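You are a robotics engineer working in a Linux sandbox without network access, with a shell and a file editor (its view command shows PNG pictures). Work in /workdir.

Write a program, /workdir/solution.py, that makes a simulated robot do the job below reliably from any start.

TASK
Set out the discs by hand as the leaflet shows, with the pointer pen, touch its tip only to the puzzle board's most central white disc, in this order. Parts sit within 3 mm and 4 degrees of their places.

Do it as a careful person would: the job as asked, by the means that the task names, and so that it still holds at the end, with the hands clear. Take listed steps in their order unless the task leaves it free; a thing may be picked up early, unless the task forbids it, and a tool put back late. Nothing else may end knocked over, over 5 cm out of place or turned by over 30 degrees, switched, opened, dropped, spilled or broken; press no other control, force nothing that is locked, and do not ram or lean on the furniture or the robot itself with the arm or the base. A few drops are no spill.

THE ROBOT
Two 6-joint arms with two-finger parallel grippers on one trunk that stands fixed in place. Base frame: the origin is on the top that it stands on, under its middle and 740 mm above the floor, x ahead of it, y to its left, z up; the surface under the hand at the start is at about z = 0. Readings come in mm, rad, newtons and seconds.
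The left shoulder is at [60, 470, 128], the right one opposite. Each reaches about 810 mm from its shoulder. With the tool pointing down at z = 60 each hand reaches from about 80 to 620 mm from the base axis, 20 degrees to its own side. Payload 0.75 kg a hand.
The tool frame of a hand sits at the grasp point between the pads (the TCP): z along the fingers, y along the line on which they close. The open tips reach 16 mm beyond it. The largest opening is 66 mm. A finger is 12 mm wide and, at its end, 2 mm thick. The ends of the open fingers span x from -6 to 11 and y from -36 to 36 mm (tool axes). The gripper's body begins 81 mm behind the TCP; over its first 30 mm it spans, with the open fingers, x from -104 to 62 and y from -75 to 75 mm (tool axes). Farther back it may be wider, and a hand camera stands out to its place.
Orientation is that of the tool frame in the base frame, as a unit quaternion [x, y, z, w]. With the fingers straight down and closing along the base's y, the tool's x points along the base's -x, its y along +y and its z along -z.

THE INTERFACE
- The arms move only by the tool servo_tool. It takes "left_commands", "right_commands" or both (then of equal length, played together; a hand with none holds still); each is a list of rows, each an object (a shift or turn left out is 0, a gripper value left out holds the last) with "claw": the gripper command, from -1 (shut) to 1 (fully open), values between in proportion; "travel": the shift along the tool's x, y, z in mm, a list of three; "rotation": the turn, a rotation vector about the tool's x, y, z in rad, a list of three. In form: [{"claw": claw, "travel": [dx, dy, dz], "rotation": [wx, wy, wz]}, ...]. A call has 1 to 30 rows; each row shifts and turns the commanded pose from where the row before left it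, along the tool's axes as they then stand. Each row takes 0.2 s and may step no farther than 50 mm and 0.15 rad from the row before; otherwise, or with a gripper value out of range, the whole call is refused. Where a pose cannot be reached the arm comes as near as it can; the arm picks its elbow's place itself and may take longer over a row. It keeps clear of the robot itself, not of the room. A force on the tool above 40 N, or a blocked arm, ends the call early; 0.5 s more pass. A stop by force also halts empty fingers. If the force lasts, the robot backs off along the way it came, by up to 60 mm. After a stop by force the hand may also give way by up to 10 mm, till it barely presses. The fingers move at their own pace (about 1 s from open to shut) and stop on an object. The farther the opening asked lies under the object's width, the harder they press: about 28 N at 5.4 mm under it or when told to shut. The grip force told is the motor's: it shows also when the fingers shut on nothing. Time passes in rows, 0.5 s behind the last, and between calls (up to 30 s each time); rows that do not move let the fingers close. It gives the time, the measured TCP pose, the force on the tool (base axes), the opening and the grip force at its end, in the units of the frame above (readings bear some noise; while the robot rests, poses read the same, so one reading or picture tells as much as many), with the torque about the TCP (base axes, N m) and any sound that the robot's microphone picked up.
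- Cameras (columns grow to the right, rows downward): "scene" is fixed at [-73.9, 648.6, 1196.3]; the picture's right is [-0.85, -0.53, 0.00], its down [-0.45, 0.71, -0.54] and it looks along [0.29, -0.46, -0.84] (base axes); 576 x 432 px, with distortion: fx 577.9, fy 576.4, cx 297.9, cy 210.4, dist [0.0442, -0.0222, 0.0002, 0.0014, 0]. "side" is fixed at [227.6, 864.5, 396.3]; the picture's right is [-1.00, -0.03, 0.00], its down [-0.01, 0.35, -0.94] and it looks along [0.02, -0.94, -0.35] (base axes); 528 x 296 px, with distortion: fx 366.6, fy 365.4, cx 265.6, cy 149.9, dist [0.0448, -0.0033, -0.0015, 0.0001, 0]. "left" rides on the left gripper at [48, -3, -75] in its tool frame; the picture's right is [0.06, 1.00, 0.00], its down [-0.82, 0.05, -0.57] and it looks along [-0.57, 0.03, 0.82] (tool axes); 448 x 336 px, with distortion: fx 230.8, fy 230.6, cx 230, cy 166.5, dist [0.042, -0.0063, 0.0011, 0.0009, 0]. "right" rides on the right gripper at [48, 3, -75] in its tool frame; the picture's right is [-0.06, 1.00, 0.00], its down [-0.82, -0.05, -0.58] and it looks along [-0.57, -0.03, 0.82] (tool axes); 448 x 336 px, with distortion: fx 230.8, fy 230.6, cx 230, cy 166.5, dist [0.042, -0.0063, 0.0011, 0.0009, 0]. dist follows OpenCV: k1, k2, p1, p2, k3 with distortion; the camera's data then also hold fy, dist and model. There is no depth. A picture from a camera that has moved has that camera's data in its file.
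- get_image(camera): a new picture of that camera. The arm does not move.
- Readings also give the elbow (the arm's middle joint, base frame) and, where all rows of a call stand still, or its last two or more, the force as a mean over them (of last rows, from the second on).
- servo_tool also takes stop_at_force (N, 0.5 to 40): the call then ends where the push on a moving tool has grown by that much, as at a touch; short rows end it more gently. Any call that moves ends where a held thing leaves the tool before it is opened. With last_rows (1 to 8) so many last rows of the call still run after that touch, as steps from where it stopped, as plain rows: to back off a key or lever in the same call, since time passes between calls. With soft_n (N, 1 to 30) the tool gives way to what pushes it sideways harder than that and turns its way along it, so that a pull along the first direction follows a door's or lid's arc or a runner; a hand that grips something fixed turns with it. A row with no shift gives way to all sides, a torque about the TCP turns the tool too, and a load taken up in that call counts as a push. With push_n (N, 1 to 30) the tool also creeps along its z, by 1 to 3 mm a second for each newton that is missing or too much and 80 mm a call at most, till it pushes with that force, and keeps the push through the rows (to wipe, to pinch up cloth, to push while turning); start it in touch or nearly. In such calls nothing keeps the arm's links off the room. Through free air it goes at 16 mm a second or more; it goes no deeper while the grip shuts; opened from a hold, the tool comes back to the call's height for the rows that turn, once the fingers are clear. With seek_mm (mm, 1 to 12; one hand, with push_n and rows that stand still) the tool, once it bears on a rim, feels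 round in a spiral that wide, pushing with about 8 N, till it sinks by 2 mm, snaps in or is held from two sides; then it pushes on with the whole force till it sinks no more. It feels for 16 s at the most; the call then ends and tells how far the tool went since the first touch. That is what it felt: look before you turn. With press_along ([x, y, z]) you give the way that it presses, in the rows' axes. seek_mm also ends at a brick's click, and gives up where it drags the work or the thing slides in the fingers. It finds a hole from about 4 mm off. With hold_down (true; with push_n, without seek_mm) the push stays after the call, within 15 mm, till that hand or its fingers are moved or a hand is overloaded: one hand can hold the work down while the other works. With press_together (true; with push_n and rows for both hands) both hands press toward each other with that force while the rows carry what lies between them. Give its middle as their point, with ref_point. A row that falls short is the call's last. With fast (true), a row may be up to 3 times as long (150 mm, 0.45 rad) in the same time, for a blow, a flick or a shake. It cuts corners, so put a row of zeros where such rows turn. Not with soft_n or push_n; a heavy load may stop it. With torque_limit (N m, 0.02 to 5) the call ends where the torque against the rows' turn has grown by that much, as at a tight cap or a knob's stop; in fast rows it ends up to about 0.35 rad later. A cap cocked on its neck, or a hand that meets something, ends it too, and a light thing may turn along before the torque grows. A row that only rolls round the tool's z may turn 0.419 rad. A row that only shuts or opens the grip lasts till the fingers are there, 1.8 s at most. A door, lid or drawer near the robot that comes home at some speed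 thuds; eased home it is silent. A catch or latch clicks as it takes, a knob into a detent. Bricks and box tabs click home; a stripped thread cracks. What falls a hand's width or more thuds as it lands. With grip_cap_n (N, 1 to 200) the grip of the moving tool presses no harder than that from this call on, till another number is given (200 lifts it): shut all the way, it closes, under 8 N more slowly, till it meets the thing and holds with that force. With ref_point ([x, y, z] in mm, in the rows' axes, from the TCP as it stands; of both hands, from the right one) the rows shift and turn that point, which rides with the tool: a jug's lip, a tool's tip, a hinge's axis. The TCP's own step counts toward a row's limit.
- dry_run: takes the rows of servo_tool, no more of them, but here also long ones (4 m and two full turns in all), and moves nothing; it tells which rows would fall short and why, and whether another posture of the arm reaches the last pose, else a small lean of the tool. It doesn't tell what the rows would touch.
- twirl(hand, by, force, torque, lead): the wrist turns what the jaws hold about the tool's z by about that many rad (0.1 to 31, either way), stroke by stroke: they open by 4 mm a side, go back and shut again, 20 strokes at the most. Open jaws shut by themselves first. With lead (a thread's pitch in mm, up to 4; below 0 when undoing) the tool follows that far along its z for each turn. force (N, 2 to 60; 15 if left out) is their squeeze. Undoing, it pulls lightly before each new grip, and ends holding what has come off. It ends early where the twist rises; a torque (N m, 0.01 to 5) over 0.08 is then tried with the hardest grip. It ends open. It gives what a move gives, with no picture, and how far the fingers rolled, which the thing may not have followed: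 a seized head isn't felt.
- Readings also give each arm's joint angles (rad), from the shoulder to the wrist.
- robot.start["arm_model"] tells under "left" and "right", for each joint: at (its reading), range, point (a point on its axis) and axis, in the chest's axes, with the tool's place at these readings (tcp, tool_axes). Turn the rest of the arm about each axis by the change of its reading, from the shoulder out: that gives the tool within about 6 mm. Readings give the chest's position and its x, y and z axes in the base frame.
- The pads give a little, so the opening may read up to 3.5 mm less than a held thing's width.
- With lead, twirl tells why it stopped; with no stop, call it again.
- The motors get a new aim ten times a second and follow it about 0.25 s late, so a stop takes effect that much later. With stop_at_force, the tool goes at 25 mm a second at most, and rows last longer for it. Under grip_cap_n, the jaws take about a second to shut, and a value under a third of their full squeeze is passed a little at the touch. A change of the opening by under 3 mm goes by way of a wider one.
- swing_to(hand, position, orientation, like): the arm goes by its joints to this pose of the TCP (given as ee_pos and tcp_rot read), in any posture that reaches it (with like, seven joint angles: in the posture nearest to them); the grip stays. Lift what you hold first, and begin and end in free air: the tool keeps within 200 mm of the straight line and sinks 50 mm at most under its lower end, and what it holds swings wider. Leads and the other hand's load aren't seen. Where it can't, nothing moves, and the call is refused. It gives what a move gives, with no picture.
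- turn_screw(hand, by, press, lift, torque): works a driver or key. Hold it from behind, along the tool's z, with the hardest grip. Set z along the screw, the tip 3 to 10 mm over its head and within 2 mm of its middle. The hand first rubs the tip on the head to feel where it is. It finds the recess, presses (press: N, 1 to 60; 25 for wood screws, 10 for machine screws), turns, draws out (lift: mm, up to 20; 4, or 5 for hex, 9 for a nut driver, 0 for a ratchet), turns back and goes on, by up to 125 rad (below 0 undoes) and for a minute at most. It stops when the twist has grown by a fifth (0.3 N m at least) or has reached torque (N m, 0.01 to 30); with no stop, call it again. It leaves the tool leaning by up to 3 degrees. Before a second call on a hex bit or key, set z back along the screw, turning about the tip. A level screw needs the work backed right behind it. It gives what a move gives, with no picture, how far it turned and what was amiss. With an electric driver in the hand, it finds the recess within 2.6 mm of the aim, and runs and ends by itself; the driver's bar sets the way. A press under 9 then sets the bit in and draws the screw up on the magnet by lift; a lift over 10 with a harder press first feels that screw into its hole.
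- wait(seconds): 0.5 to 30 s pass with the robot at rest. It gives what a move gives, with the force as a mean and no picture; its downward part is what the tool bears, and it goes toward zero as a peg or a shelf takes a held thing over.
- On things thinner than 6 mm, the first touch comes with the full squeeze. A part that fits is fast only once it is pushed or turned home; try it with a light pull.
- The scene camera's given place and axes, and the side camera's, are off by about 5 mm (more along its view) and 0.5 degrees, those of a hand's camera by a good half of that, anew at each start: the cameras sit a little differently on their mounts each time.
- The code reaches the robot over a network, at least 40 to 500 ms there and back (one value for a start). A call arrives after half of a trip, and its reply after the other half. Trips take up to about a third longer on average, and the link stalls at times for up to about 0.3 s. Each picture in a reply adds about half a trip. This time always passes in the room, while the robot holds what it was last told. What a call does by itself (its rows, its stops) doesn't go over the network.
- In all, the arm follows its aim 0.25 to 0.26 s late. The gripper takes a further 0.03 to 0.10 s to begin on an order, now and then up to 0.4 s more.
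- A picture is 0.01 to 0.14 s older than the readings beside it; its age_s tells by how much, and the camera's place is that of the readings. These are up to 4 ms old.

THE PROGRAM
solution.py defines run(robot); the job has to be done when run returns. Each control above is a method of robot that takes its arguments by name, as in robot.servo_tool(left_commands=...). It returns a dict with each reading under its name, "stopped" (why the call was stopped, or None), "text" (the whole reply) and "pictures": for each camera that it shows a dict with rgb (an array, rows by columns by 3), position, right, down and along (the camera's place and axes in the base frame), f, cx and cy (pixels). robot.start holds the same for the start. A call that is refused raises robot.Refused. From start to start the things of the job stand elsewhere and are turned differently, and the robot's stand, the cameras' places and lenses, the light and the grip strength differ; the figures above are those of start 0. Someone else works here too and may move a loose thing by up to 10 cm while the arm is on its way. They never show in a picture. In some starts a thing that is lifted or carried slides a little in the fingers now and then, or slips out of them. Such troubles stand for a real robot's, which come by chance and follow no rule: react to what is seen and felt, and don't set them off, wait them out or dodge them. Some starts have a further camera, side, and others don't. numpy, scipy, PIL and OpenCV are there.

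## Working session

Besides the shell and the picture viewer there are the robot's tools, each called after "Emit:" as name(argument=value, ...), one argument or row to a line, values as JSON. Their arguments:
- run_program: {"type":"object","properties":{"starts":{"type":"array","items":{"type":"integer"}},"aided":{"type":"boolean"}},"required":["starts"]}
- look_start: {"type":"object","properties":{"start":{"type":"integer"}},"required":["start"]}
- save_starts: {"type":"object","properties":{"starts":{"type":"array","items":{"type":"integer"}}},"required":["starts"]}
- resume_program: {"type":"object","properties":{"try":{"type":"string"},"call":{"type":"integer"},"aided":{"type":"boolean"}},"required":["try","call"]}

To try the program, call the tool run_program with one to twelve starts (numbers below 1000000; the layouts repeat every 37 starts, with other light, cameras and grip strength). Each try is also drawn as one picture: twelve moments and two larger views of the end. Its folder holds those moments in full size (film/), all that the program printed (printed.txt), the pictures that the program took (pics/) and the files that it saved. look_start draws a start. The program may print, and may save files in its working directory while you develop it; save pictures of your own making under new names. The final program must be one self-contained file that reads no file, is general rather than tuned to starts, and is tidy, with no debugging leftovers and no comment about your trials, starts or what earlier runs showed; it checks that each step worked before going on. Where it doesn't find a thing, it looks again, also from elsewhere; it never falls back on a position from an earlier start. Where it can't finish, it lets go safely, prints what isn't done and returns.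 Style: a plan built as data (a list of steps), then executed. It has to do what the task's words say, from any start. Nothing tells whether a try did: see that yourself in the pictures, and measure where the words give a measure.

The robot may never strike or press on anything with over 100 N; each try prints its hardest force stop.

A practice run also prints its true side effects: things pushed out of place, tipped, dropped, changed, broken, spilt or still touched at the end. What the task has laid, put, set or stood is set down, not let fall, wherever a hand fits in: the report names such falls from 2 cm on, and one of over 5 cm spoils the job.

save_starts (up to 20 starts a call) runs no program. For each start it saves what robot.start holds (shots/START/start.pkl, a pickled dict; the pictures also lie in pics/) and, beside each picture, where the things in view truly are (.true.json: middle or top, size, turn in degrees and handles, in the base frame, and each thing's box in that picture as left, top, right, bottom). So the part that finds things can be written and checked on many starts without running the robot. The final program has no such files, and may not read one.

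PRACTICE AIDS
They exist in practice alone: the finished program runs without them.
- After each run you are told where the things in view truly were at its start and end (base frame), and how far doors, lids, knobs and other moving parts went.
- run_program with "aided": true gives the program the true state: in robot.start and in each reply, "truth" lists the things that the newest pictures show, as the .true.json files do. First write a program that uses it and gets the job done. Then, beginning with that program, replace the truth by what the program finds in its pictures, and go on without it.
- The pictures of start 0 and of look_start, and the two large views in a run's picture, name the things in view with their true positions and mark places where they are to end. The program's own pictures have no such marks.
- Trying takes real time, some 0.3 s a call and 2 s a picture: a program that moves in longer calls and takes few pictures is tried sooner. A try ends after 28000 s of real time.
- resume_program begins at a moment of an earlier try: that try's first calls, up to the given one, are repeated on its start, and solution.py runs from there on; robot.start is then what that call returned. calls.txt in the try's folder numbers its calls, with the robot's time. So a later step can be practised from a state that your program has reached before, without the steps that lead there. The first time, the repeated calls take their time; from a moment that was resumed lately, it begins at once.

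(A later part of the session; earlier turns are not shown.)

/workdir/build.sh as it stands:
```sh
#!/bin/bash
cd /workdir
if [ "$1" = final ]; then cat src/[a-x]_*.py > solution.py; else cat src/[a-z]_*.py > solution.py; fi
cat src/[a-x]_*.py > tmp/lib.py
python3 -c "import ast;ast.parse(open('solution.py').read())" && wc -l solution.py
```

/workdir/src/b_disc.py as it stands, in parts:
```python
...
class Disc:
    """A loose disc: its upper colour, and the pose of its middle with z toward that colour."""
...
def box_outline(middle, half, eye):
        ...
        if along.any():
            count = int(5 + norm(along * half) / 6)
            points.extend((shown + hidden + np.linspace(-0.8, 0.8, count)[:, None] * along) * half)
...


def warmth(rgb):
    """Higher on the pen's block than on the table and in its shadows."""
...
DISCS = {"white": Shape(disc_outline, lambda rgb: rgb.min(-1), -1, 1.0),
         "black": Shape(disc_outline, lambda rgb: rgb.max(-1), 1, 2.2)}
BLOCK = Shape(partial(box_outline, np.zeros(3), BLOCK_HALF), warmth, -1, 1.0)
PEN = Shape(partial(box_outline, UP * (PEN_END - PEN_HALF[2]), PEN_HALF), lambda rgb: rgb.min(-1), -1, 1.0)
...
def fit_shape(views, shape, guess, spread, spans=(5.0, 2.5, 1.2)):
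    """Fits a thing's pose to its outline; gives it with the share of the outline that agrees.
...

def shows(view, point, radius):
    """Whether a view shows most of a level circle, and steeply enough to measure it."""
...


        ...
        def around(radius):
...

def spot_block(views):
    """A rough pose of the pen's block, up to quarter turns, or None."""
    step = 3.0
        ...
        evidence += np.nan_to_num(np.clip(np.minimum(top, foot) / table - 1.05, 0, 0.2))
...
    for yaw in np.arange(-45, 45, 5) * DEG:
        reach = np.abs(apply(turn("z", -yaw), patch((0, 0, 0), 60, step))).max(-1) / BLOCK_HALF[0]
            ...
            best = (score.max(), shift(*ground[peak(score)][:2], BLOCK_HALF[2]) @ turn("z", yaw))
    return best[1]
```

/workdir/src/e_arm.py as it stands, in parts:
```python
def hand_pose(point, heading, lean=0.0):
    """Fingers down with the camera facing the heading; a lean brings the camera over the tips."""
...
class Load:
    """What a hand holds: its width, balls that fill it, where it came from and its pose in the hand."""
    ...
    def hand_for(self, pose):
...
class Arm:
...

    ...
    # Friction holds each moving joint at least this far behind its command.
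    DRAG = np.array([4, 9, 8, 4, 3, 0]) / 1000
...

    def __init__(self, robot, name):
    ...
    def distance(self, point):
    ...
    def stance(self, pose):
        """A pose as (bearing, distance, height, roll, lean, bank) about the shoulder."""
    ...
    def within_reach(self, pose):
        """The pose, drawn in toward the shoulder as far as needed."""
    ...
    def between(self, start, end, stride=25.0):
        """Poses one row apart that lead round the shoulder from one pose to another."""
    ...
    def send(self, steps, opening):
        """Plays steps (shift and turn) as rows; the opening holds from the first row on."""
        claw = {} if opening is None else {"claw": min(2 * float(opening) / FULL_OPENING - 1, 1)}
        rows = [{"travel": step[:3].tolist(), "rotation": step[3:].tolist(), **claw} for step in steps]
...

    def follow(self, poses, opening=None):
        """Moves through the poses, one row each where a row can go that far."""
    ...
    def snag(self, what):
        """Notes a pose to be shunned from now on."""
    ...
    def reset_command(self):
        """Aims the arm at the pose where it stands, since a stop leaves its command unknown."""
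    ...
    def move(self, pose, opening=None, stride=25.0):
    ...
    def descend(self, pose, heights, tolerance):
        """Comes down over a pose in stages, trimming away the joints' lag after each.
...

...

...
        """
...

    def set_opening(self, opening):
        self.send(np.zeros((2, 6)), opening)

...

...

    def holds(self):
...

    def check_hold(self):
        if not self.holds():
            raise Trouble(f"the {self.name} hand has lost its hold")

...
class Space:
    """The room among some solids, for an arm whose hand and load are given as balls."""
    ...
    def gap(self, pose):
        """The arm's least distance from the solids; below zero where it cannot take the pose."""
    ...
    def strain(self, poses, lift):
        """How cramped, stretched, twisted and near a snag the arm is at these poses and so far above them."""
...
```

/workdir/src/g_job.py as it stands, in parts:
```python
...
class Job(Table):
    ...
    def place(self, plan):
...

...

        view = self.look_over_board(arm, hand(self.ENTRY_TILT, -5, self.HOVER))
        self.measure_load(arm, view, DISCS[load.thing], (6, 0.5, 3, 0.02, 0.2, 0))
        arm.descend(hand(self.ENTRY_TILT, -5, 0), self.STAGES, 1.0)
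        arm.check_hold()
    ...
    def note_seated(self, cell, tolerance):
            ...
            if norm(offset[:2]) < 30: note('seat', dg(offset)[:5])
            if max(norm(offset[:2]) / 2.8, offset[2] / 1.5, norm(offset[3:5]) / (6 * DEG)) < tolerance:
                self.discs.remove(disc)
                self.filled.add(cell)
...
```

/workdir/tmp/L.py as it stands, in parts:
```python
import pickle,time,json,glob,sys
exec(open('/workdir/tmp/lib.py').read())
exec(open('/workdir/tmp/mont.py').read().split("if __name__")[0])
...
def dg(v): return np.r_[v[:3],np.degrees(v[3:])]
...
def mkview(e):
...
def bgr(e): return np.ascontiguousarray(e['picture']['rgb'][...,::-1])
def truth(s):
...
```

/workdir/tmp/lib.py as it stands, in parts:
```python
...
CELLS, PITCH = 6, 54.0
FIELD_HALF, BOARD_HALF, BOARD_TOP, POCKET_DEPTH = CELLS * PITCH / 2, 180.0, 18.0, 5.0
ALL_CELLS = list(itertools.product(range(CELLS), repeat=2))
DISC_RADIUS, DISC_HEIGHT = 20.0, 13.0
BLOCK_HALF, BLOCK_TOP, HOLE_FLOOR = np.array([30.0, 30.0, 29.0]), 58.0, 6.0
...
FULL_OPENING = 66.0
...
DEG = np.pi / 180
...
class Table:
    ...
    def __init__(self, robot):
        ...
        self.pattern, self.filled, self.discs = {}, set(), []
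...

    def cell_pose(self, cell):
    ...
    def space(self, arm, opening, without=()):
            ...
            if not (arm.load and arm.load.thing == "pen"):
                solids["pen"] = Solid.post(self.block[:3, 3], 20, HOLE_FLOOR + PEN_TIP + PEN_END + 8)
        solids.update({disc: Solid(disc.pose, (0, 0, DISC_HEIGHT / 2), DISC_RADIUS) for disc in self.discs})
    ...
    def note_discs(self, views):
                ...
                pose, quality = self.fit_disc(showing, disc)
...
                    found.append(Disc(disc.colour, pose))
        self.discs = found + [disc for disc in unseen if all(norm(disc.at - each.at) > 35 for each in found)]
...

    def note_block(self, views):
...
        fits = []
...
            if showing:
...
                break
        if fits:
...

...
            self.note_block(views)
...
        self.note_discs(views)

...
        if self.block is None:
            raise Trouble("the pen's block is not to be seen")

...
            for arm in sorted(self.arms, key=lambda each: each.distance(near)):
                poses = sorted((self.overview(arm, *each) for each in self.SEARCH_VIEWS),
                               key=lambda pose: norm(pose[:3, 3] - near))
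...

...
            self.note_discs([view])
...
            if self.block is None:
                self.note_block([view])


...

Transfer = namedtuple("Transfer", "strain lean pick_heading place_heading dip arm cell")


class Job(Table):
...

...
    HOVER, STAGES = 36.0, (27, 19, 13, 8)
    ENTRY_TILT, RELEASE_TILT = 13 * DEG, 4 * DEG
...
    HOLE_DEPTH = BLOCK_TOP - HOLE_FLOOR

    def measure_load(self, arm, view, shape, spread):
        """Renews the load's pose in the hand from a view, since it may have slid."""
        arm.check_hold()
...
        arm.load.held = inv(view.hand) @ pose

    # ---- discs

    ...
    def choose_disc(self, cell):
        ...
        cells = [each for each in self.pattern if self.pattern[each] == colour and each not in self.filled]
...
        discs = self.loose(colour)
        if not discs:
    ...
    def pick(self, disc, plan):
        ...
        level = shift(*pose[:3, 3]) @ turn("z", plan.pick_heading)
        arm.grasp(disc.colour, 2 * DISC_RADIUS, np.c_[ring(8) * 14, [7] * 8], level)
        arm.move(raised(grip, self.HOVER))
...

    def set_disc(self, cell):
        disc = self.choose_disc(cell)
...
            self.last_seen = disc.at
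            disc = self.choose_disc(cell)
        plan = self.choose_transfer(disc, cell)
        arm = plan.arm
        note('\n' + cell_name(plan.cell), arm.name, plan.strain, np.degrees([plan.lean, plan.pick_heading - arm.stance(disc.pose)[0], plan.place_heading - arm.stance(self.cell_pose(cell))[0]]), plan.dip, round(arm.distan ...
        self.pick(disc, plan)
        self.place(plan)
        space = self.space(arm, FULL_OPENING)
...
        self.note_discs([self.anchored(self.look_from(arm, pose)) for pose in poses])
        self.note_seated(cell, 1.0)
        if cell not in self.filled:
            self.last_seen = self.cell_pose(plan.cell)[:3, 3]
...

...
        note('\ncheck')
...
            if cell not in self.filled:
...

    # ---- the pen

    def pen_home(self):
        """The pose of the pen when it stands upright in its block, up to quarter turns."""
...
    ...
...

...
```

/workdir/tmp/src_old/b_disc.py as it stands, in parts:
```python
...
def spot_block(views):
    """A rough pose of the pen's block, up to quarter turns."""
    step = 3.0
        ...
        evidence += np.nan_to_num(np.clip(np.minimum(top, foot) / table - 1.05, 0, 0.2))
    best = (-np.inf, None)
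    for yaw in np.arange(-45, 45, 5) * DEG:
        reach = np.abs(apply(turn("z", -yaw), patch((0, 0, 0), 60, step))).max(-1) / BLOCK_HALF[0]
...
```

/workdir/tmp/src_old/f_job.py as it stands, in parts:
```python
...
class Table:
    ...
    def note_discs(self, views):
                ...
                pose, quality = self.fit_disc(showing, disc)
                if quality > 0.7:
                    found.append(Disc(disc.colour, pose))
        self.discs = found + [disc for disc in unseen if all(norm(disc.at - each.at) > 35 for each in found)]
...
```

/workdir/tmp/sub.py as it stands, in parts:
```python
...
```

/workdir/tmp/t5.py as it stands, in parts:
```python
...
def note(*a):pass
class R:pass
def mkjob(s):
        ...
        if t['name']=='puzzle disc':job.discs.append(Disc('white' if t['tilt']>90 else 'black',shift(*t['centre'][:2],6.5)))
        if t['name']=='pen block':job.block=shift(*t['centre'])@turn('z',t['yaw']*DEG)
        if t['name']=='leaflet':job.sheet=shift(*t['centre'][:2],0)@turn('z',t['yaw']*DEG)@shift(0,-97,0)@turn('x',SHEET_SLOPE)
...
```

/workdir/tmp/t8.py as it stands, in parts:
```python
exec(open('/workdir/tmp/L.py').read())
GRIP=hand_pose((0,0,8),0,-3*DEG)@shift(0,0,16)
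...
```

View /workdir/tmp/m.png

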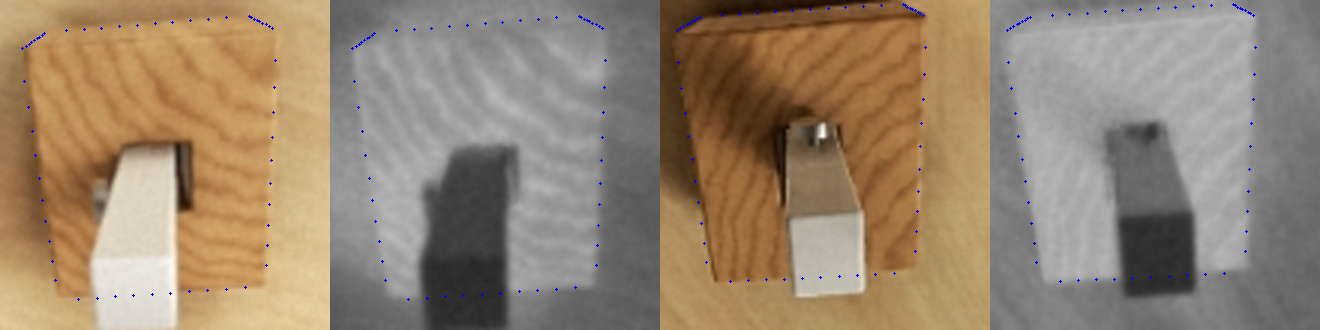

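```bash
cd /workdir && python3 - <<'E'
exec(open('/workdir/tmp/sub.py').read())
sub('f_table.py','HOLE_FLOOR + PEN_TIP + PEN_HALF[2] + 8','HOLE_FLOOR + PEN_TIP + PEN_END + 8')
sub('b_disc.py','''    best = (-np.inf, None)
''','''    best = (0.04, None)
''')
sub('b_disc.py',"pen's block, up to quarter turns.","pen's block, up to quarter turns, or None.")
between('f_table.py','    def note_block(','    def search(','''    def note_block(self, views):
        """Brings the block's pose in line with what these views show; None where it has gone."""
        fits = []
        for guess in (self.block, spot_block(views)):
            showing = [view for view in views if guess is not None and shows(view, guess[:3, 3], BLOCK_HALF[0])]
            if showing:
                fits.append(fit_shape(showing, BLOCK, guess, (10, 10, 0.5, 0, 0, 0.3), (10, 5, 2.5, 2)))
            elif guess is not None:
                break
        if fits:
            pose, quality = max(fits, key=lambda fit: fit[1])
            note('block', None if self.block is None else (pose - self.block)[:2, 3], quality)
            self.block = pose if quality > 0.35 else None

    def review(self, point):
        """Looks again from above at a point and at the block near it, since things may have been moved."""
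        arm = self.nearest_arm(point)
        views = list(self.looks(arm, self.around(arm, point, 0, 200, 18, [0])))
        if self.block is not None and self.nearest_arm(self.block[:3, 3]) is arm:
            if not any(shows(view, self.block[:3, 3], 2 * BLOCK_HALF[0]) for view in views):
                views += self.looks(arm, self.around(arm, self.block[:3, 3], 0, 200, 10, [0]))
            self.last_seen = self.block[:3, 3]
            self.note_block(views)
            self.find_block()
        self.note_discs(views)

    def find_block(self):
        self.search(lambda: self.block is not None)
        if self.block is None:
            raise Trouble("the pen's block is not to be seen")

''')
between('f_table.py','    def search(',None,'''    def search(self, found):
        """Looks over the table for what is missing, beginning where it was last seen."""
        def views(near):
            for arm in sorted(self.arms, key=lambda each: each.distance(near)):
                poses = sorted((self.overview(arm, *each) for each in self.SEARCH_VIEWS),
                               key=lambda pose: norm(pose[:3, 3] - near))
                yield from self.looks(arm, self.around(arm, near, 0, 225, 18, [0]) + poses)

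        remaining = views(self.last_seen)
        while not found() and (view := next(remaining, None)):
            self.note_discs([view])
            note('search', len(self.discs))
            if self.block is None:
                self.note_block([view])
''')
sub('f_table.py','        self.attempt = 0\n','        self.attempt, self.last_seen = 0, np.zeros(3)\n')
sub('f_table.py','''                if quality > 0.7:
''','''                stayed = disc in self.discs and norm(pose[:3, 3] - disc.at) < 3 and not self.over_board(disc.at)
                if quality > (0.45 if stayed else 0.7):
''')
sub('e_arm.py','''        return self.load is not None and -4.5 < self.opening - self.load.width < 2.5
''','''        return self.load is not None and self.opening > self.load.width - self.SQUEEZE + 3
''')
sub('e_arm.py','''    def holds(self):''','''    def grasp(self, thing, width, balls, origin):
        """Shuts the fingers on a thing, and opens them again if they meet something of another width."""
        before = self.opening
        self.set_opening(width - self.SQUEEZE)
        note('grip', self.opening)
        if not width - 4.5 < self.opening < width + 2.5:
            self.set_opening(before)
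            raise self.snag("has missed its grip")
        self.load = Load(thing, width, balls, origin, self.pose)

    def holds(self):''')
sub('e_arm.py','hand has no hold','hand has lost its hold')
sub('e_arm.py','''4, 3, 0]) / 1000
''','''4, 3, 0]) / 1000
    SQUEEZE = 12.0
''')
sub('e_arm.py','{"claw": 2 * opening / FULL_OPENING - 1}','{"claw": min(2 * float(opening) / FULL_OPENING - 1, 1)}')

between('g_job.py','class Job(Table):','    # ---- discs','''Transfer = namedtuple("Transfer", "strain lean pick_heading place_heading dip arm cell")


class Job(Table):
    """The handwork. A step that raises Trouble can be begun anew after recover()."""

    PICK_OPENING, RELEASE_OPENING, PEN_OPENING = 58.0, 48.0, 40.0
    HOVER, STAGES = 36.0, (27, 19, 13, 8)
    ENTRY_TILT, RELEASE_TILT = 13 * DEG, 4 * DEG
    PEN_GRIP = hand_pose((0, 0, 8), 0, -3 * DEG) @ shift(0, 0, 16)
    HOLE_DEPTH = BLOCK_TOP - HOLE_FLOOR

    def measure_load(self, arm, view, shape, spread):
        """Renews the load's pose in the hand from a view, since it may have slid."""
        arm.check_hold()
        pose, quality = fit_shape([view], shape, view.hand @ arm.load.held, spread, (8, 5, 2.5, 1.2))
        note('held', dg(untwist(inv(view.hand @ arm.load.held) @ pose))[:5], quality)
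        if quality < 0.35:
            raise Trouble(f"what the {arm.name} hand holds is not to be made out")
        arm.load.held = inv(view.hand) @ pose

''')
sub('g_job.py','''        if len(self.loose(colour)) < len(cells):
            self.search(self.last_seen, lambda: len(self.loose(colour)) >= len(cells))
''','''        self.search(lambda: len(self.loose(colour)) >= len(cells))
''')
sub('g_job.py','self.grasp(arm, disc.colour,','arm.grasp(disc.colour,')
sub('g_job.py','''        self.last_seen = (self.last_seen + self.cell_pose(plan.cell)[:3, 3]) / 2
''','')
sub('g_job.py','''        self.last_seen = self.cell_pose(plan.cell)[:3, 3]
''','')
between('g_job.py','    def set_disc(',None,'''    def set_disc(self, cell):
        disc = self.choose_disc(cell)
        if not self.over_board(disc.at):
            self.review(disc.at)
            self.last_seen = disc.at
            disc = self.choose_disc(cell)
        plan = self.choose_transfer(disc, cell)
        arm = plan.arm
        note('\\n' + cell_name(plan.cell), arm.name, plan.strain, np.degrees([plan.lean, plan.pick_heading - arm.stance(disc.pose)[0], plan.place_heading - arm.stance(self.cell_pose(cell))[0]]), plan.dip, round(arm.distance(self.cell_pose(cell)[:3, 3])))
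        self.pick(disc, plan)
        self.place(plan)
        space = self.space(arm, FULL_OPENING)
        beside = [arm.goal @ shift(0, side, 0) for side in (-50, 50)]
        poses = [pose if space.gap(pose) > Space.ROOM else arm.goal for pose in beside]
        self.note_discs([self.anchored(self.look_from(arm, pose)) for pose in poses])
        self.note_seated(cell, 1.0)
        if cell not in self.filled:
            self.last_seen = self.cell_pose(plan.cell)[:3, 3]
            raise arm.snag("has not yet seated the disc")

    def check_discs(self):
        """Looks over the whole pattern, and sets anew what no longer sits in its pocket."""
        middle = np.mean([self.cell_pose(cell)[:3, 3] for cell in self.pattern], 0)
        self.discs += [Disc(self.pattern[cell], self.cell_pose(cell)) for cell in self.filled]
        self.filled.clear()
        note('\\ncheck')
        for arm in sorted(self.arms, key=lambda each: each.distance(middle)):
            if len(self.filled) < len(self.pattern):
                views = self.looks(arm, self.around(arm, middle, 0, 140, 15, (-80, 0, 80)))
                self.note_discs([self.anchored(view) for view in views])
                for cell in self.pattern:
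                    self.note_seated(cell, 1.6)
        for cell in self.pattern:
            if cell not in self.filled:
                self.set_disc(cell)

    # ---- the pen

    def pen_home(self):
        """The pose of the pen when it stands upright in its block, up to quarter turns."""
        return shift(*self.block[:2, 3], HOLE_FLOOR + PEN_TIP) @ turn("z", bearing(self.block[:3, 0]))

    def look_at_block(self, arm, pose):
        """A view from a pose over the block, which has to stand where it stood."""
        view, self.last_seen = self.look_from(arm, pose), self.block[:3, 3]
        self.note_block([view])
        if self.block is None or norm(self.block[:3, 3] - self.last_seen) > 15:
            raise Trouble("the pen's block is no longer where it stood")
        return view

    def standing_pen(self, view):
        """The place where the pen in its block is to be gripped."""
        pose, quality = fit_shape([view], PEN, self.pen_home(), (5, 5, 0.5, 0.04, 0.04, 0.04), (9, 5, 2.5, 1.5))
        note('pen', dg(untwist(inv(self.pen_home()) @ pose)), quality)
        if quality < 0.42:
            raise Trouble("the pen does not stand in its block")
        return pose[:3, 3]

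    def pen_holder(self):
        """The arm that holds the pen, which is taken from its block if none does."""
        return next((arm for arm in self.arms if arm.load), None) or self.take_pen()

    def take_pen(self):
        self.find_block()
        arm = self.nearest_arm(self.block[:3, 3])
        space = self.space(arm, self.PEN_OPENING, ["pen"])
        pen = min((self.pen_home() @ quarter for quarter in QUARTERS),
                  key=lambda each: space.strain([each @ self.PEN_GRIP], self.HOLE_DEPTH + 28))
        note('\\npen')
        pen[:2, 3] = self.standing_pen(self.look_at_block(arm, raised(pen @ self.PEN_GRIP, 55)))[:2]
        grip = pen @ self.PEN_GRIP
        arm.set_opening(self.PEN_OPENING)
        arm.descend(grip, (46, 38), 4.0)
        arm.descend(grip, (30, 24, 16, 8, 3, 0), 2.0)
        arm.grasp("pen", 2 * PEN_HALF[0], np.c_[np.linspace(4 - PEN_TIP, 0, 9)[:, None] * UP, [9] * 9], pen)
        arm.move(raised(grip, self.HOLE_DEPTH + 25), stride=10)
        arm.check_hold()
        return arm

    def pointing(self, arm, point):
        """The pen's easiest pose with its tip at a point, slanted no more than the reach asks."""
        outward, space = arm.stance(shift(*point))[0], self.space(arm, arm.opening)
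        poses = [shift(*point) @ turn("z", outward) @ turn("y", -slant) @ turn("z", roll) @ shift(0, 0, PEN_TIP)
                 for slant in np.arange(0, 41, 4) * DEG for roll in np.arange(-90, 91, 30) * DEG]
        return min(poses, key=lambda pose: space.strain([raised(arm.load.hand_for(pose), 20)], 20) - 20 * pose[2, 2])

    def measure_pen(self, arm):
        """Measures the held pen and the board, over a cell with no white disc near it."""
        whites = np.array([cell for cell in self.pattern if self.pattern[cell] == "white"])
        inner = [cell for cell in ALL_CELLS if 0 < min(cell) and max(cell) < CELLS - 1]
        inner.sort(key=lambda cell: (norm(whites - cell, axis=1).min() < 1.9, arm.distance(self.cell_pose(cell)[:3, 3])))
        point = self.cell_pose(inner[self.attempt])[:3, 3] + UP * (self.HOVER + 5)
        view = self.look_over_board(arm, arm.load.hand_for(self.pointing(arm, point)))
        self.measure_load(arm, view, PEN, (1, 0.5, 0.2, 0.02, 0.07, 0.01))

    def point_at(self, cell):
        """Touches the middle of a disc with the pen's tip."""
        arm = self.pen_holder()
        note('\\npoint')
        self.measure_pen(arm)
        pen = self.pointing(arm, self.cell_pose(cell)[:3, 3] + UP * DISC_HEIGHT / 2)
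        note('slant', np.degrees(np.arccos(pen[2, 2])))
        touch = arm.load.hand_for(pen)
        self.travel(arm, raised(touch, self.HOVER + 5))
        arm.descend(touch, (32, 24, 18, 12), 2.5)
        height = arm.touch_down(touch[2, 3], 2.0, 15) - touch[2, 3]
        note('touch', height)
        arm.load.held = arm.load.held @ shift(0, 0, -height / pen[2, 2])
        arm.move(raised(touch, height + self.HOVER))
        arm.check_hold()

    def return_pen(self):
        arm = self.pen_holder()
        load = arm.load

        def hand(height):
            nudge = shift((0, 2.5, -2.5)[self.attempt % 3], 0, height)
            return load.hand_for(turned_like(self.pen_home(), load.origin) @ nudge)

        note('\\nback')
        self.find_block()
        self.measure_pen(arm)
        self.look_at_block(arm, hand(self.HOLE_DEPTH + 30))
        arm.descend(hand(self.HOLE_DEPTH), (23, 17, 12, 8), 1.2)
        arm.descend(hand(12), (38, 32, 22, 14, 7, 0), 3.0)
        note('floor', arm.touch_down(hand(0)[2, 3], 3.0, 8) - hand(0)[2, 3])
        arm.release(self.PEN_OPENING)
        arm.move(raised(arm.goal, 55), stride=10)
        self.standing_pen(self.look_at_block(arm, arm.goal))

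    # ---- getting clear

    def recover(self):
        """Lifts the hands clear of what they met, and puts a held disc back where it came from."""
        for arm in self.arms:
            if arm.load and not arm.holds():
                arm.load, self.last_seen = None, arm.pose[:3, 3]
            by_pen = self.block is not None and norm((arm.pose - self.block)[:2, 3]) < 25
            rise = (190 if by_pen else BOARD_TOP + self.HOVER) - arm.pose[2, 3]
            with suppress(Trouble):
                if rise > 0:
                    arm.move(arm.within_reach(raised(arm.pose, rise)), stride=10)
            arm.reset_command()
            if arm.load and arm.load.thing != "pen":
                with suppress(Trouble):
                    self.travel(arm, raised(arm.load.hand_for(arm.load.origin), 20))
                self.set_down(arm)

    def set_down(self, arm):
        """Lowers the load until it rests, lets go and lifts the hand away."""
        with suppress(Trouble):
            arm.touch_down(0, 4.0, 0)
        with suppress(Trouble):
            arm.release(arm.load.width + 14)
            arm.move(raised(arm.goal, self.HOVER + 10))
        self.last_seen = arm.pose[:3, 3]

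    def give_up(self):
        for arm in self.arms:
            with suppress(Trouble):
                if arm.load:
                    self.return_pen()
            if arm.load:
                self.set_down(arm)
        with suppress(Trouble):
            self.make_way()


# ---------------------------------------------------------------- the plan

Step = namedtuple("Step", "aim action")
ATTEMPTS = 7


def plan_looking(job):
    plan = [Step("find the board", job.find_board)]
    for arm in job.arms:
        plan += [Step(f"calibrate the {arm.name} arm", partial(job.calibrate, arm)),
                 Step(f"look over the {arm.name} side", partial(job.survey, arm))]
    return plan + [Step("find the board's red stripe", job.find_stripe),
                   Step("read the leaflet", job.read_leaflet),
                   Step("find the pen", job.find_block)]


def plan_handwork(job):
    """The white discs, then the black ones, as in the leaflet; then the pen."""
    whites, blacks = ([cell for cell in job.pattern if job.pattern[cell] == colour] for colour in ("white", "black"))
    central = min(whites, key=lambda cell: norm(cell_point(cell)))
    plan = [Step(f"set a {job.pattern[cell]} disc on {cell_name(cell)}", partial(job.set_disc, cell))
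            for cell in whites + blacks]
    return plan + [Step("check the pattern", job.check_discs),
                   Step("take the pen", job.pen_holder),
                   Step(f"touch the white disc on {cell_name(central)}", partial(job.point_at, central)),
                   Step("put the pen back", job.return_pen),
                   Step("take the hands away", job.make_way)]


def execute(job, plan):
    """Runs the steps in turn, each until it has worked; gives the aims of those left undone."""
    for index, step in enumerate(plan):
        for attempt in range(ATTEMPTS):
            job.attempt = attempt
            try:
                step.action()
                break
            except Trouble as trouble:
                print(f"Trying to {step.aim}: {trouble}.")
                job.recover()
        else:
            job.give_up()
            return [each.aim for each in plan[index:]]
    return []


def run(robot):
    job = Job(robot)
    undone = execute(job, plan_looking(job))
    if undone:
        undone += ["set out the discs", "touch the most central white disc with the pen"]
    else:
        undone = execute(job, plan_handwork(job))
    print("Not done: " + "; ".join(undone) + "." if undone else "Done.")
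''')
sub('e_arm.py','''    def set_opening(self, opening):''','''    def touch_down(self, expected, stride, overshoot):
        """Lowers the hand in steps until it stalls and bears a light push; gives its height there.

        Friction can feign a touch, so above the expected height the push has to be plainer.
        """
        free = self.reply[f"{self.name}_ft_force"][2]
        while self.goal[2, 3] > expected - overshoot - 10:
            before = self.pose[2, 3]
            self.follow([raised(self.goal, -stride)])
            height, push = self.pose[2, 3], self.reply[f"{self.name}_ft_force"][2] - free
            note(np.array([height - expected, push]))
            if before - height < 0.6 * stride and push > (3.5 if height < expected + 1.5 else 9):
                return height
        raise Trouble(f"the {self.name} hand feels no touch")

    def set_opening(self, opening):''')
sub('e_arm.py','''    def holds(self):''','''    def release(self, opening):
        self.load = None
        self.set_opening(opening)

    def holds(self):''')
E
./build.sh; python3 - <<'E'
exec(open('/workdir/tmp/L.py').read())
src=open('/workdir/tmp/lib.py').read();a=src.index('def spot_block');b=src.index('# -----',a)
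exec(src[a:b].replace('(0.04, None)','(-9,None)').replace('return best[1]','return best'))
for r,s in [(13,13),(13,9),(13,30),(13,18),(13,35),(13,15),(10,0),(10,1),(8,25),(8,33)]:
    D=load(r,s);c=np.array([t for t in truth(s) if t['name']=='pen block'][0]['centre'])
    T,F=[],[]
    for e in [e for e in D['log'] if e['kind']=='look' and ('survey' in e['by'] or 'take_pen' in e['by'])]:
        v=mkview(e);sc,p=spot_block([v])
        if not shows(v,p[:3,3],30):continue
        q=fit_shape([v],BLOCK,p,(10, 10, 0.5, 0, 0, 0.3), (10, 5, 2.5, 2))[1]
        (T if norm(p[:2,3]-c[:2])<30 else F).append(f'{sc*100:.0f}/{q*100:.0f}')
    print(s,'T',*T,'F',*F)
E
```

```text
1608 solution.py
13 T 9/84 14/54 10/34 11/50 F 4/22 2/0 8/7 4/7 3/19
9 T 10/72 13/74 14/76 13/74 15/71 15/67 F 3/22 4/0 4/16
30 T 12/90 11/84 13/78 13/79 15/90 F 2/33 6/0 9/36 3/0 4/9
18 T 8/74 11/76 13/86 10/12 12/83 13/79 14/88 F 4/2 0/0
35 T 13/98 9/10 14/52 13/76 15/72 F 3/22 1/0 5/15 5/23 4/22
15 T 11/86 14/79 14/84 16/88 F 7/4 5/12 4/0 9/3
0 T 11/80 11/60 14/57 10/67 11/85 F 8/33 6/24 7/19 7/17 8/17 5/19 3/8 3/15
1 T 11/79 10/29 F 6/38 6/44 6/22 8/14 7/22 9/9 5/21 5/36 3/0 3/0 5/16
25 T F
33 T F
```

```bash
cd /workdir && python3 - <<'E'
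exec(open('/workdir/tmp/sub.py').read())
sub('b_disc.py','(0.04, None)','(0.07, None)')
between('f_table.py','        fits = []\n','    def review(','''        def showing(pose):
            return [view for view in views if pose is not None and shows(view, pose[:3, 3], BLOCK_HALF[0])]

        if self.block is not None and not showing(self.block):
            return
        known, self.block, best = self.block, None, 0.0
        for guess, least in ((known, 0.33), (spot_block(views), 0.5)):
            if showing(guess):
                pose, quality = fit_shape(showing(guess), BLOCK, guess, (10, 10, 0.5, 0, 0, 0.3), (10, 5, 2.5, 2))
                note('block', None if known is None else (pose - known)[:2, 3], quality)
                if quality > max(least, best):
                    self.block, best = pose, quality

''')
E
./build.sh
```

```text
1609 solution.py
```

Emit:
run_program(
  starts=[1001,1002],
)

```text
start 1001: the program ran to its end; ended at 756 s after 526 calls; force stops 0; side effects: none; picture: runs/014_start1001/film.png
truly, at the start (base frame, mm): puzzle board middle [390.0, -34.0, 9.0], turned -89.0 degrees; puzzle disc middle [186.0, -265.0, 7.0], turned -94.0 degrees; puzzle disc middle [307.0, 242.0, 7.0], turned 24.0 degrees; puzzle disc middle [371.0, 203.0, 7.0], turned -93.0 degrees; puzzle disc middle [344.0, -384.0, 7.0], turned 72.0 degrees; puzzle disc middle [409.0, 297.0, 7.0], turned -20.0 degrees; puzzle disc middle [288.0, -293.0, 7.0], turned -105.0 degrees; puzzle disc middle [286.0, 367.0, 7.0], turned -162.0 degrees; pointer pen middle [415.0, -276.0, 76.0], turned -92.0 degrees; pen block middle [416.0, -271.0, 29.0], turned -92.0 degrees; leaflet middle [702.0, 7.0, 133.0], turned -92.0 degrees
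truly, at the end (base frame, mm): puzzle board middle [390.0, -35.0, 9.0], turned -89.0 degrees; puzzle disc middle [417.0, -8.0, 19.0], turned -100.0 degrees; puzzle disc middle [362.0, -7.0, 19.0], turned 25.0 degrees; puzzle disc middle [471.0, 48.0, 19.0], turned -98.0 degrees; puzzle disc middle [364.0, -117.0, 19.0], turned 105.0 degrees; puzzle disc middle [471.0, -6.0, 19.0], turned 153.0 degrees; puzzle disc middle [363.0, -63.0, 19.0], turned -90.0 degrees; puzzle disc middle [417.0, -62.0, 19.0], turned -28.0 degrees; pointer pen middle [415.0, -274.0, 76.0], turned -91.0 degrees; pen block middle [412.0, -275.0, 29.0], turned -91.0 degrees
Trying to set a black disc on d3: the left hand has not yet seated the disc.
Done.
calls 526 cpu 31

start 1002: the program ran to its end; ended at 718 s after 494 calls; force stops 0; side effects: none; picture: runs/014_start1002/film.png
truly, at the start (base frame, mm): puzzle board middle [249.0, 21.0, 9.0], turned -91.0 degrees; puzzle disc middle [164.0, -207.0, 7.0], turned -121.0 degrees; puzzle disc middle [157.0, 261.0, 7.0], turned -123.0 degrees; puzzle disc middle [256.0, 392.0, 7.0], turned -65.0 degrees; puzzle disc middle [206.0, -375.0, 7.0], turned 81.0 degrees; puzzle disc middle [318.0, 286.0, 7.0], turned -125.0 degrees; puzzle disc middle [237.0, -230.0, 7.0], turned 50.0 degrees; puzzle disc middle [12.0, 170.0, 7.0], turned 163.0 degrees; pointer pen middle [356.0, -254.0, 76.0], turned -110.0 degrees; pen block middle [359.0, -249.0, 29.0], turned -110.0 degrees; leaflet middle [599.0, -27.0, 133.0], turned -85.0 degrees
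truly, at the end (base frame, mm): puzzle board middle [249.0, 21.0, 9.0], turned -91.0 degrees; puzzle disc middle [276.0, 47.0, 19.0], turned -122.0 degrees; puzzle disc middle [222.0, 48.0, 19.0], turned -98.0 degrees; puzzle disc middle [332.0, 100.0, 19.0], turned -98.0 degrees; puzzle disc middle [220.0, -59.0, 19.0], turned 115.0 degrees; puzzle disc middle [331.0, 46.0, 19.0], turned -133.0 degrees; puzzle disc middle [276.0, -6.0, 19.0], turned 75.0 degrees; puzzle disc middle [220.0, -5.0, 19.0], turned -154.0 degrees; pointer pen middle [170.0, 13.0, 23.0], turned 16.0 degrees; pen block middle [357.0, -252.0, 29.0], turned -110.0 degrees
Trying to put the pen back: the pen does not stand in its block.
Trying to put the pen back: the pen does not stand in its block.
Trying to put the pen back: the pen does not stand in its block.
Trying to put the pen back: what the right hand holds is not to be made out.
Trying to put the pen back: what the right hand holds is not to be made out.
Trying to put the pen back: what the right hand holds is not to be made out.
Trying to put the pen back: what the right hand holds is not to be made out.
Not done: put the pen back; take the hands away.
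calls 494 cpu 27
```

```bash
cd /workdir && cat > tmp/n.sh <<'E'
#!/bin/bash
# usage: n.sh run start [grep]
f=$(ls -d /workdir/runs/0$1_start$2)/notes.txt
grep -E "${3:-.}" $f | sed 's/ | / /g; s/ d \[/ [/g; s/-0\.0/0/g; s/\b0\.0/0/g'
E
chmod +x tmp/n.sh; tmp/n.sh 14 1002 '^(check|pen|point|back)' | cut -c1-700; echo; tmp/n.sh 14 1001 '^(d3|check|pen|point|back)'; grep -oh "seat \[[^]]*\]" runs/014*/notes.txt | tr -d 'seat\n'
```

```text
check seat [0.7 0.8 0.6 -0.5 -2.8] seat [1.0 0.6 1.1 2.7 -3.2] seat [-0.6 -0.8 1.3 -4.1 -3.0] seat [0 -0.9 3.3 1.4 1.8] seat [-0.5 -0.8 0.7 0.3 -0.9] seat [-1.6 -0.5 3.0 2.5 0.4] seat [0.8 -0.1 0.2 2.1 -1.3] seat [1.3 -0.8 2.5 -2.7 -2.6] seat [-0.9 -0.2 0.5 0.5 2.0] 
pen block [-0.9 -1.5] 0.81 block [-1.0 -1.5] 0.78 pen [-2.8 1.8 0 -0.5 -1.8 -0.3] 0.56 [0.3 0.4 1.3] [-0.5 0.1 -0.3] grip 10.80 
point board [0.3 0 -0.1 0.1 0 0] held [0 0.1 0 -0.3 2.3] 0.41 slant 12.00 [0.4 0.3 0.7] [10.8 0.6] [8.7 0.3] [7.9 0.7] [5.8 0.2] [3.1 0.3] [0.7 -0.7] [-1.0 3.7] [-1.1 6.4] touch -1.06 
back board [0 0.2 -0.1 0 0 0] held [-0.4 0.3 0 0.1 0.1] 0.53 block [-1.0 -0.8] 0.77 block [-1.1 -0.9] 0.77 [-0.4 0.3 -0.9] [-0.2 0.2 0.1] [8.7 -1.6] [5.9 -0.7] [2.6 -0.8] [0.9 3.2] [0.7 9.5] floor 0.75 block [0.2 -0.2] 0.87 block [0.2 -0.2] 0.88 pen [1.9 -0.9 0 0.3 0 -0.3] 0.35 
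pen block [-0.1 -0.2] 0.81 block [-0.2 -0.2] 0.79 pen [1.5 1.7 0 -1.3 0.9 -0.2] 0.40 
pen block [0.1 -0.2] 0.81 block [0 -0.2] 0.76 pen [1.7 2.4 0.1 -2.0 -0.3 -0.6] 0.31 
pen block [0 0.1] 0.72 block [0 0] 0.71 pen [2.0 1.4 0 -1.2 1.5 1.0] 0.44 [-0.1 1.1 2.3] [-0.1 0.1 -0.3] grip 10.80 
back board [0 -0.2 -0.2 0 0 0] held [0 0.2 0 0.7 1.6] 0.23 
back board [-0.3 -0.1 0.6 -0.1 0 0] held [-0.1 0.3 0 1.2 -0.2] 0.25 
back board [0.4 0.2 -0.7 0.2 0 0] held [0 0.2 0 1.1 0.1] 0.22 
back board [0.2 -0.3 0.7 0 -0.3 0] held [0 0.3 0 1.2 0] 0.28 
back board [0.1 0.2 0.4 0 0 0] held [0 0.2 0 0.8 0.1] 0.22 [141.7 1.7] [138.1 2.7] [134.3 3.7] [131.0 3.2] [127.5 3.9] [125.4 3.4] [122.0 2.8] [118.6 4.3] [118.6 9.0] [118.4 13.2]

d3 left 3.05 [20.0 0 165.0] 1 638 see [0.3 0.2 0.2] 0.65 [0.1 0.2 0.2] [-0.4 0 -0.4] grip 38.30 board [0.3 -0.5 -0.2 0 0 0] held [-0.4 0.1 -1.3 0.2 4.2] 0.91 [0.2 0.1 0.3] level [1.6 1.2 -3.9] seat [-0.3 -0.7 -0.6 3.6 -7.5] 
d3 right 0.40 [-10.0 0 0] -1 548 see [-0.3 0.4 0.6] 0.98 [0.6 -0.7 2.5] [-0.6 0.5 0.2] grip 38.30 board [0.2 -0.2 -0.1 0 -0.1 -0.1] held [-0.1 0 0.3 0.2 1.1] 1.00 [-0.3 -0.6 -3.1] level [-1.1 0.6 -4.1] seat [0.9 -1.0 0 0 0.3] block [0.6 0.2] 0.69 block [-8.2 -34.5] 0.17 
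check seat [-1.2 0.6 0.5 1.1 -1.4] seat [0.2 -0.2 0.6 -0.5 2.1] seat [0.5 0.7 0.8 -0.1 -4.4] seat [-0.3 -0.8 0.5 0.3 0] seat [1.2 -0.9 0.9 0 -1.5] seat [0.8 -0.4 1.0 0.4 -3.1] seat [1.1 -0.3 0.1 0.2 -0.5] 
pen block [-0.3 -1.2] 0.43 block [1.8 -50.2] 0.10 pen [-2.2 -4.2 0.1 2.2 -3.6 0.6] 0.81 [0 0.4 2.3] [0 -0.6 0] grip 11.90 
point board [0.3 -0.1 0.3 0 0.1 0] held [-0.6 0.2 0 -0.1 -1.5] 0.59 slant 16.00 [-0.2 0.3 -0.6] [7.2 -4.1] [7.2 -0.6] [7.4 0.8] [4.4 -1.1] [1.5 1.3] [1.2 6.3] touch 1.16 
back board [-0.1 0 -0.1 -0.1 0.1 0] held [0.7 0.2 0 -0.3 0.3] 0.66 block [-0.7 -1.7] 0.47 block [-0.5 -40.3] 09 [-0.4 0.3 0.7] [-0.3 -1.3 -4.2] [3.7 0.9] [-0.2 0.7] [-0.3 8.2] floor -0.33 block [-3.8 -1.9] 0.43 block [-3.2 -39.6] 0.28 pen [2.8 7.4 0 -3.2 -0.9 0.2] 0.69
 [-1.1 0.4 0.4 1.1 -1.2] [0.9 0.6 0.3 0.7 0.9] [-0.4 -0.5 1.3 -3.0 1.2] [-0.6 -0.9 -0.0 -0.4 -0.1] [-0.3 -0.7 -0.6 3.6 -7.5] [0.9 -1.0 0.0 0.0 0.3] [0.4 -0.3 0.6 1.4 3.6] [0.6 -0.2 0.2 1.4 2.9] [-1.2 0.6 0.5 1.1 -1.4] [0.2 -0.2 0.6 -0.5 2.1] [0.5 0.7 0.8 -0.1 -4.4] [-0.3 -0.8 0.5 0.3 0.0] [1.2 -0.9 0.9 0.0 -1.5] [0.8 -0.4 1.0 0.4 -3.1] [1.1 -0.3 0.1 0.2 -0.5] [0.5 0.7 0.5 -0.9 -0.5] [-0.5 -0.7 0.4 0.9 0.7] [0.8 0.8 0.1 0.8 -1.2] [0.8 -0.2 0.1 1.2 -2.0] [0.7 -0.8 0.3 -0.5 0.5] [-0.4 -1.0 0.0 0.7 -1.3] [-0.9 -0.3 0.2 -0.4 2.0] [0.7 0.8 0.6 -0.5 -2.8] [1.0 0.6 1.1 2.7 -3.2] [-0.6 -0.8 1.3 -4.1 -3.0] [-0.0 -0.9 3.3 1.4 1.8] [-0.5 -0.8 0.7 0.3 -0.9] [-1.6 -0.5 3.0 2.5 0.4] [0.8 -0.1 0.2 2.1 -1.3] [1.3 -0.8 2.5 -2.7 -2.6] [-0.9 -0.2 0.5 0.5 2.0] [-0.8 0.6 0.4 0.0 1.1]
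```

```bash
cd /workdir && python3 - <<'E'
exec(open('/workdir/tmp/L.py').read())
D=load(14,1002)
E=[e for e in D['log'] if e['kind']=='look' and 'pen' in e['by']]
mont([bgr(e)[0:210,140:320] for e in E][:21],'tmp/m.png',7)
print([e['n'] for e in E])
E
```

```text
[374, 388, 405, 408, 428, 434, 440, 446, 460, 465, 470, 475, 480]
```

View /workdir/tmp/m.png

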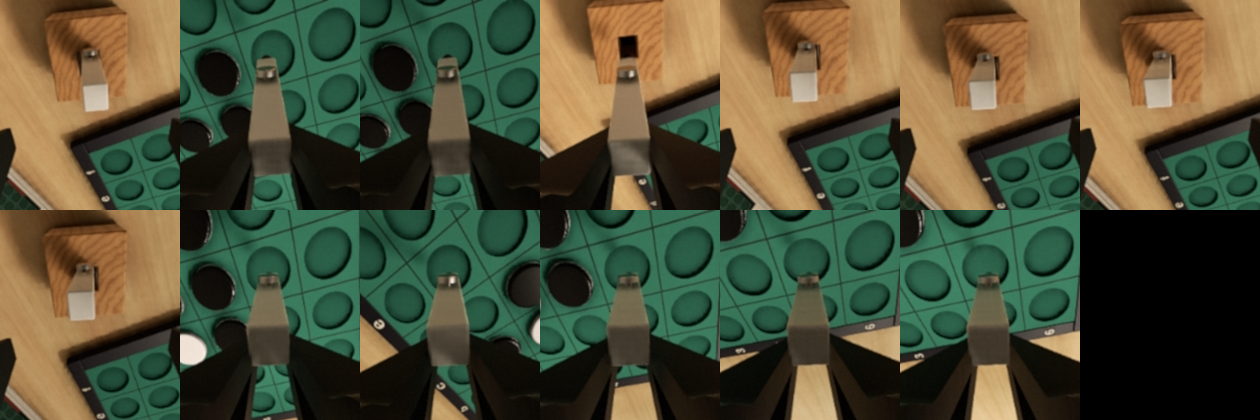

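```bash
cd /workdir && python3 - <<'E'
exec(open('/workdir/tmp/sub.py').read())
sub('b_disc.py','count = int(5 + norm(along * half) / 6)','count = int(4 + norm(np.cross(along * half, unit(eye - middle))) / 3)')
sub('b_disc.py','def shows(','''def best_fit(views, shape, guesses, spread):
    """The best of the fits from several guesses; the first one wins where it is nearly as good."""
    first, *others = (fit_shape(views, shape, guess, spread) for guess in guesses)
    best = max(others, key=lambda fit: fit[1])
    return best if best[1] > first[1] + 0.1 else first


def shows(''')
between('g_job.py','    def measure_load(','    # ---- discs','''    def measure_load(self, arm, view, shape, slides, spread):
        """Renews the load's pose in the hand from a view, since it may have slid."""
        arm.check_hold()
        guesses = [view.hand @ arm.load.held @ slide for slide in slides]
        pose, quality = best_fit([view], shape, guesses, spread)
        note('held', dg(untwist(inv(view.hand @ arm.load.held) @ pose))[:5], quality)
        if quality > 0.4:
            arm.load.held = inv(view.hand) @ pose

''')
sub('g_job.py','''        self.measure_load(arm, view, DISCS[load.thing], (6, 0.5, 3, 0.02, 0.2, 0))
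''','''        slides = [shift(ahead, 0, 0) @ turn("y", tilt) for ahead in (0, -7, 7) for tilt in (0, -0.35, 0.35)]
        self.measure_load(arm, view, DISCS[load.thing], slides, (5, 0.5, 3, 0.02, 0.2, 0))
''')
sub('g_job.py','''        self.measure_load(arm, view, PEN, (1, 0.5, 0.2, 0.02, 0.07, 0.01))
''','''        slides = [shift(0, 0, -down) @ turn("y", tilt) for down in (0, 8, 16) for tilt in (0, -0.1, 0.1)]
        self.measure_load(arm, view, PEN, slides, (1.5, 0.5, 0.5, 0.02, 0.07, 0.01))
''')
between('g_job.py','    def standing_pen(','    def pen_holder(','''    def standing_pen(self, view):
        """How far the place where the pen is gripped leans away from the middle of its block."""
        def leaning(x, y):
            return self.pen_home() @ twist((x, y, 0, -y / self.PEN_LEVER, x / self.PEN_LEVER, 0))

        guesses = itertools.starmap(leaning, itertools.product((0, -5, 5, -11, 11), repeat=2))
        pose, quality = best_fit([view], PEN, guesses, (3, 3, 0.5, 0.02, 0.02, 0.06))
        note('pen', dg(untwist(inv(self.pen_home()) @ pose)), quality)
        if quality < 0.45:
            raise Trouble("the pen does not stand in its block")
        return (pose - self.pen_home())[:3, 3] * (1, 1, 0)

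''')
sub('g_job.py','''    HOLE_DEPTH = BLOCK_TOP - HOLE_FLOOR
''','''    HOLE_DEPTH, PEN_LEVER = BLOCK_TOP - HOLE_FLOOR, 100.0
''')
sub('g_job.py','''        pen[:2, 3] = self.standing_pen(self.look_at_block(arm, raised(pen @ self.PEN_GRIP, 55)))[:2]
''','''        ahead, aside, _ = self.standing_pen(self.look_at_block(arm, raised(pen @ self.PEN_GRIP, 55))) @ pen[:3, :3]
        pen = turned_like(self.pen_home(), pen) @ shift(ahead, aside / 4, 0) @ turn("y", ahead / self.PEN_LEVER)
''')
sub('g_job.py','58.0, 48.0, 40.0','58.0, 48.0, 50.0')
sub('g_job.py','''        arm.move(raised(grip, self.HOLE_DEPTH + 25), stride=10)
''','''        arm.move(pen @ shift(0, 0, self.HOLE_DEPTH + 25) @ self.PEN_GRIP, stride=10)
''')
sub('g_job.py','''            if max(norm(offset[:2]) / 2.8, offset[2] / 1.5, norm(offset[3:5]) / (6 * DEG)) < tolerance:
''','''            highest_edge = offset[2] + DISC_RADIUS * norm(offset[3:5])
            if norm(offset[:2]) < 2.6 * tolerance and highest_edge < 0.66 * POCKET_DEPTH * tolerance:
''')
E
./build.sh; cat > tmp/t9.py <<'E'
exec(open('/workdir/tmp/t5.py').read().split("if __name__")[0])
def note(*a):O.append(' '.join(f'{x:.2f}' if isinstance(x,float) else str(x.round().astype(int)[[0,1,2,3,4]]) if isinstance(x,np.ndarray) and len(x)>2 else '' for x in a))
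for r,s in [(13,15),(13,30),(13,18),(13,9),(13,13),(13,35),(14,1001),(14,1002)]:
    D=load(r,s);job=mkjob(s%37);O=[];b0=job.block
    for e in [e for e in D['log'] if e['kind']=='look' and 'pen' in e['by'] and 'over_board' not in e['by']]:
        v=mkview(e);job.block=b0
        job.block,q=fit_shape([v],BLOCK,b0,(10, 10, 0.5, 0, 0, 0.3), (10, 5, 2.5, 2));O.append(f'B{q:.2f}')
        if e['opening']<20: O.append('(held)')
        try:job.standing_pen(v)
        except Trouble:pass
        if e['opening']<20: O[-1]=O[-1][-4:]
    print(s,*O)
E
python3 tmp/t9.py | tr -s ' '
```

```text
1624 solution.py
15 B0.83 [ 5 -2 0 1 3] 0.76 B0.86 [ 4 -3 0 1 2] 0.81 B0.84 (held) 0.42 B0.84 (held) 0.34 B0.85 (held) 0.32 B0.85 [ 7 9 0 -5 4] 0.88
30 B0.80 [ 4 -3 0 0 5] 0.76 B0.81 [ 4 -3 0 1 2] 0.81 B0.87 (held) 0.34 B0.79 (held) 0.28 B0.76 (held) 0.34 B0.84 [-5 5 0 1 -2] 0.82
18 B0.82 [ 4 -3 0 -1 0] 0.64 B0.49 [-6 -3 0 1 0] 0.66 B0.84 (held) 0.50 B0.85 (held) 0.44 B0.84 (held) 0.47 B0.81 [ 7 -7 0 4 4] 0.85
9 B0.70 [ 4 -3 0 0 1] 0.65 B0.73 [ 3 -3 0 2 3] 0.82 B0.77 (held) 0.36 B0.74 (held) 0.29 B0.79 (held) 0.28 B0.72 [-2 -1 0 0 0] 0.81
13 B0.36 [ 6 -2 0 4 -1] 0.81 B0.52 [ 4 -3 0 1 2] 0.79
35 B0.39 [ 4 8 0 -1 5] 0.52 B0.64 [ 4 6 0 -2 3] 0.66 B0.57 (held) 0.41 B0.66 (held) 0.38 B0.62 (held) 0.41 B0.50 [ 4 6 0 -3 3] 0.78
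1001 B0.37 [2 0 0 0 0] 0.37 B0.34 (held) 0.44 B0.26 [ 9 8 0 -3 6] 0.42
1002 B0.73 [ 3 -3 0 1 3] 0.81 B0.55 (held) 0.44 B0.34 [16 2 -1 0 6] 0.76 B0.33 [17 2 -1 0 5] 0.82 B0.71 [ 8 2 0 -1 4] 0.76 B0.69 [ 8 2 0 -1 5] 0.85
```

```bash
cd /workdir && cat > tmp/t10.py <<'E'
exec(open('/workdir/tmp/t5.py').read().split("if __name")[0])
ims=[]
for r,s in [(14,1001),(13,35),(14,1002)]:
    D=load(r,s);job=mkjob(s%37)
    e=[e for e in D['log'] if e['kind']=='look' and 'pen' in e['by'] and 'over_board' not in e['by']][-1]
    v=mkview(e);c=v.pixels(job.block[:3,3]).astype(int);x0,y0=c[0]-60,max(c[1]-50,0)
    R,G,B=np.moveaxis(v.rgb,-1,0)
    for im in (bgr(e),warmth(v.rgb),(R-G)/(R-B+10),(R-B)/(R+60)):
        im=im[y0:y0+110,x0:x0+120]
        if im.ndim==2:
            lo,hi=np.quantile(im,[.1,.995]);im=cv2.cvtColor(np.clip((im-lo)/(hi-lo)*255,0,255).astype(np.uint8),cv2.COLOR_GRAY2BGR)
        ims.append(im)
mont(ims,'tmp/m.png',4,2)
E
python3 tmp/t10.py
```

```text
Traceback (most recent call last):
  File "/workdir/tmp/t10.py", line 4, in <module>
    D=load(r,s);job=mkjob(s%37)
                    ~~~~~^^^^^^
  File "<string>", line 5, in mkjob
TypeError: 'numpy.ndarray' object is not callable
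```

View /workdir/tmp/m.png

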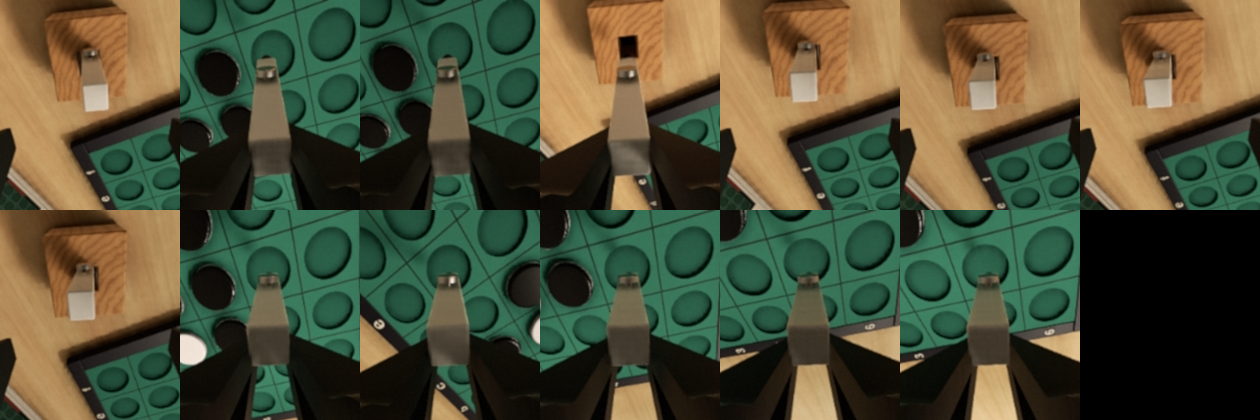

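```bash
cd /workdir && sed -i 's/class R:pass/class Rob:pass/; s/r=R();/r=Rob();/' tmp/t5.py && python3 tmp/t10.py
```

```text
(no output)
```

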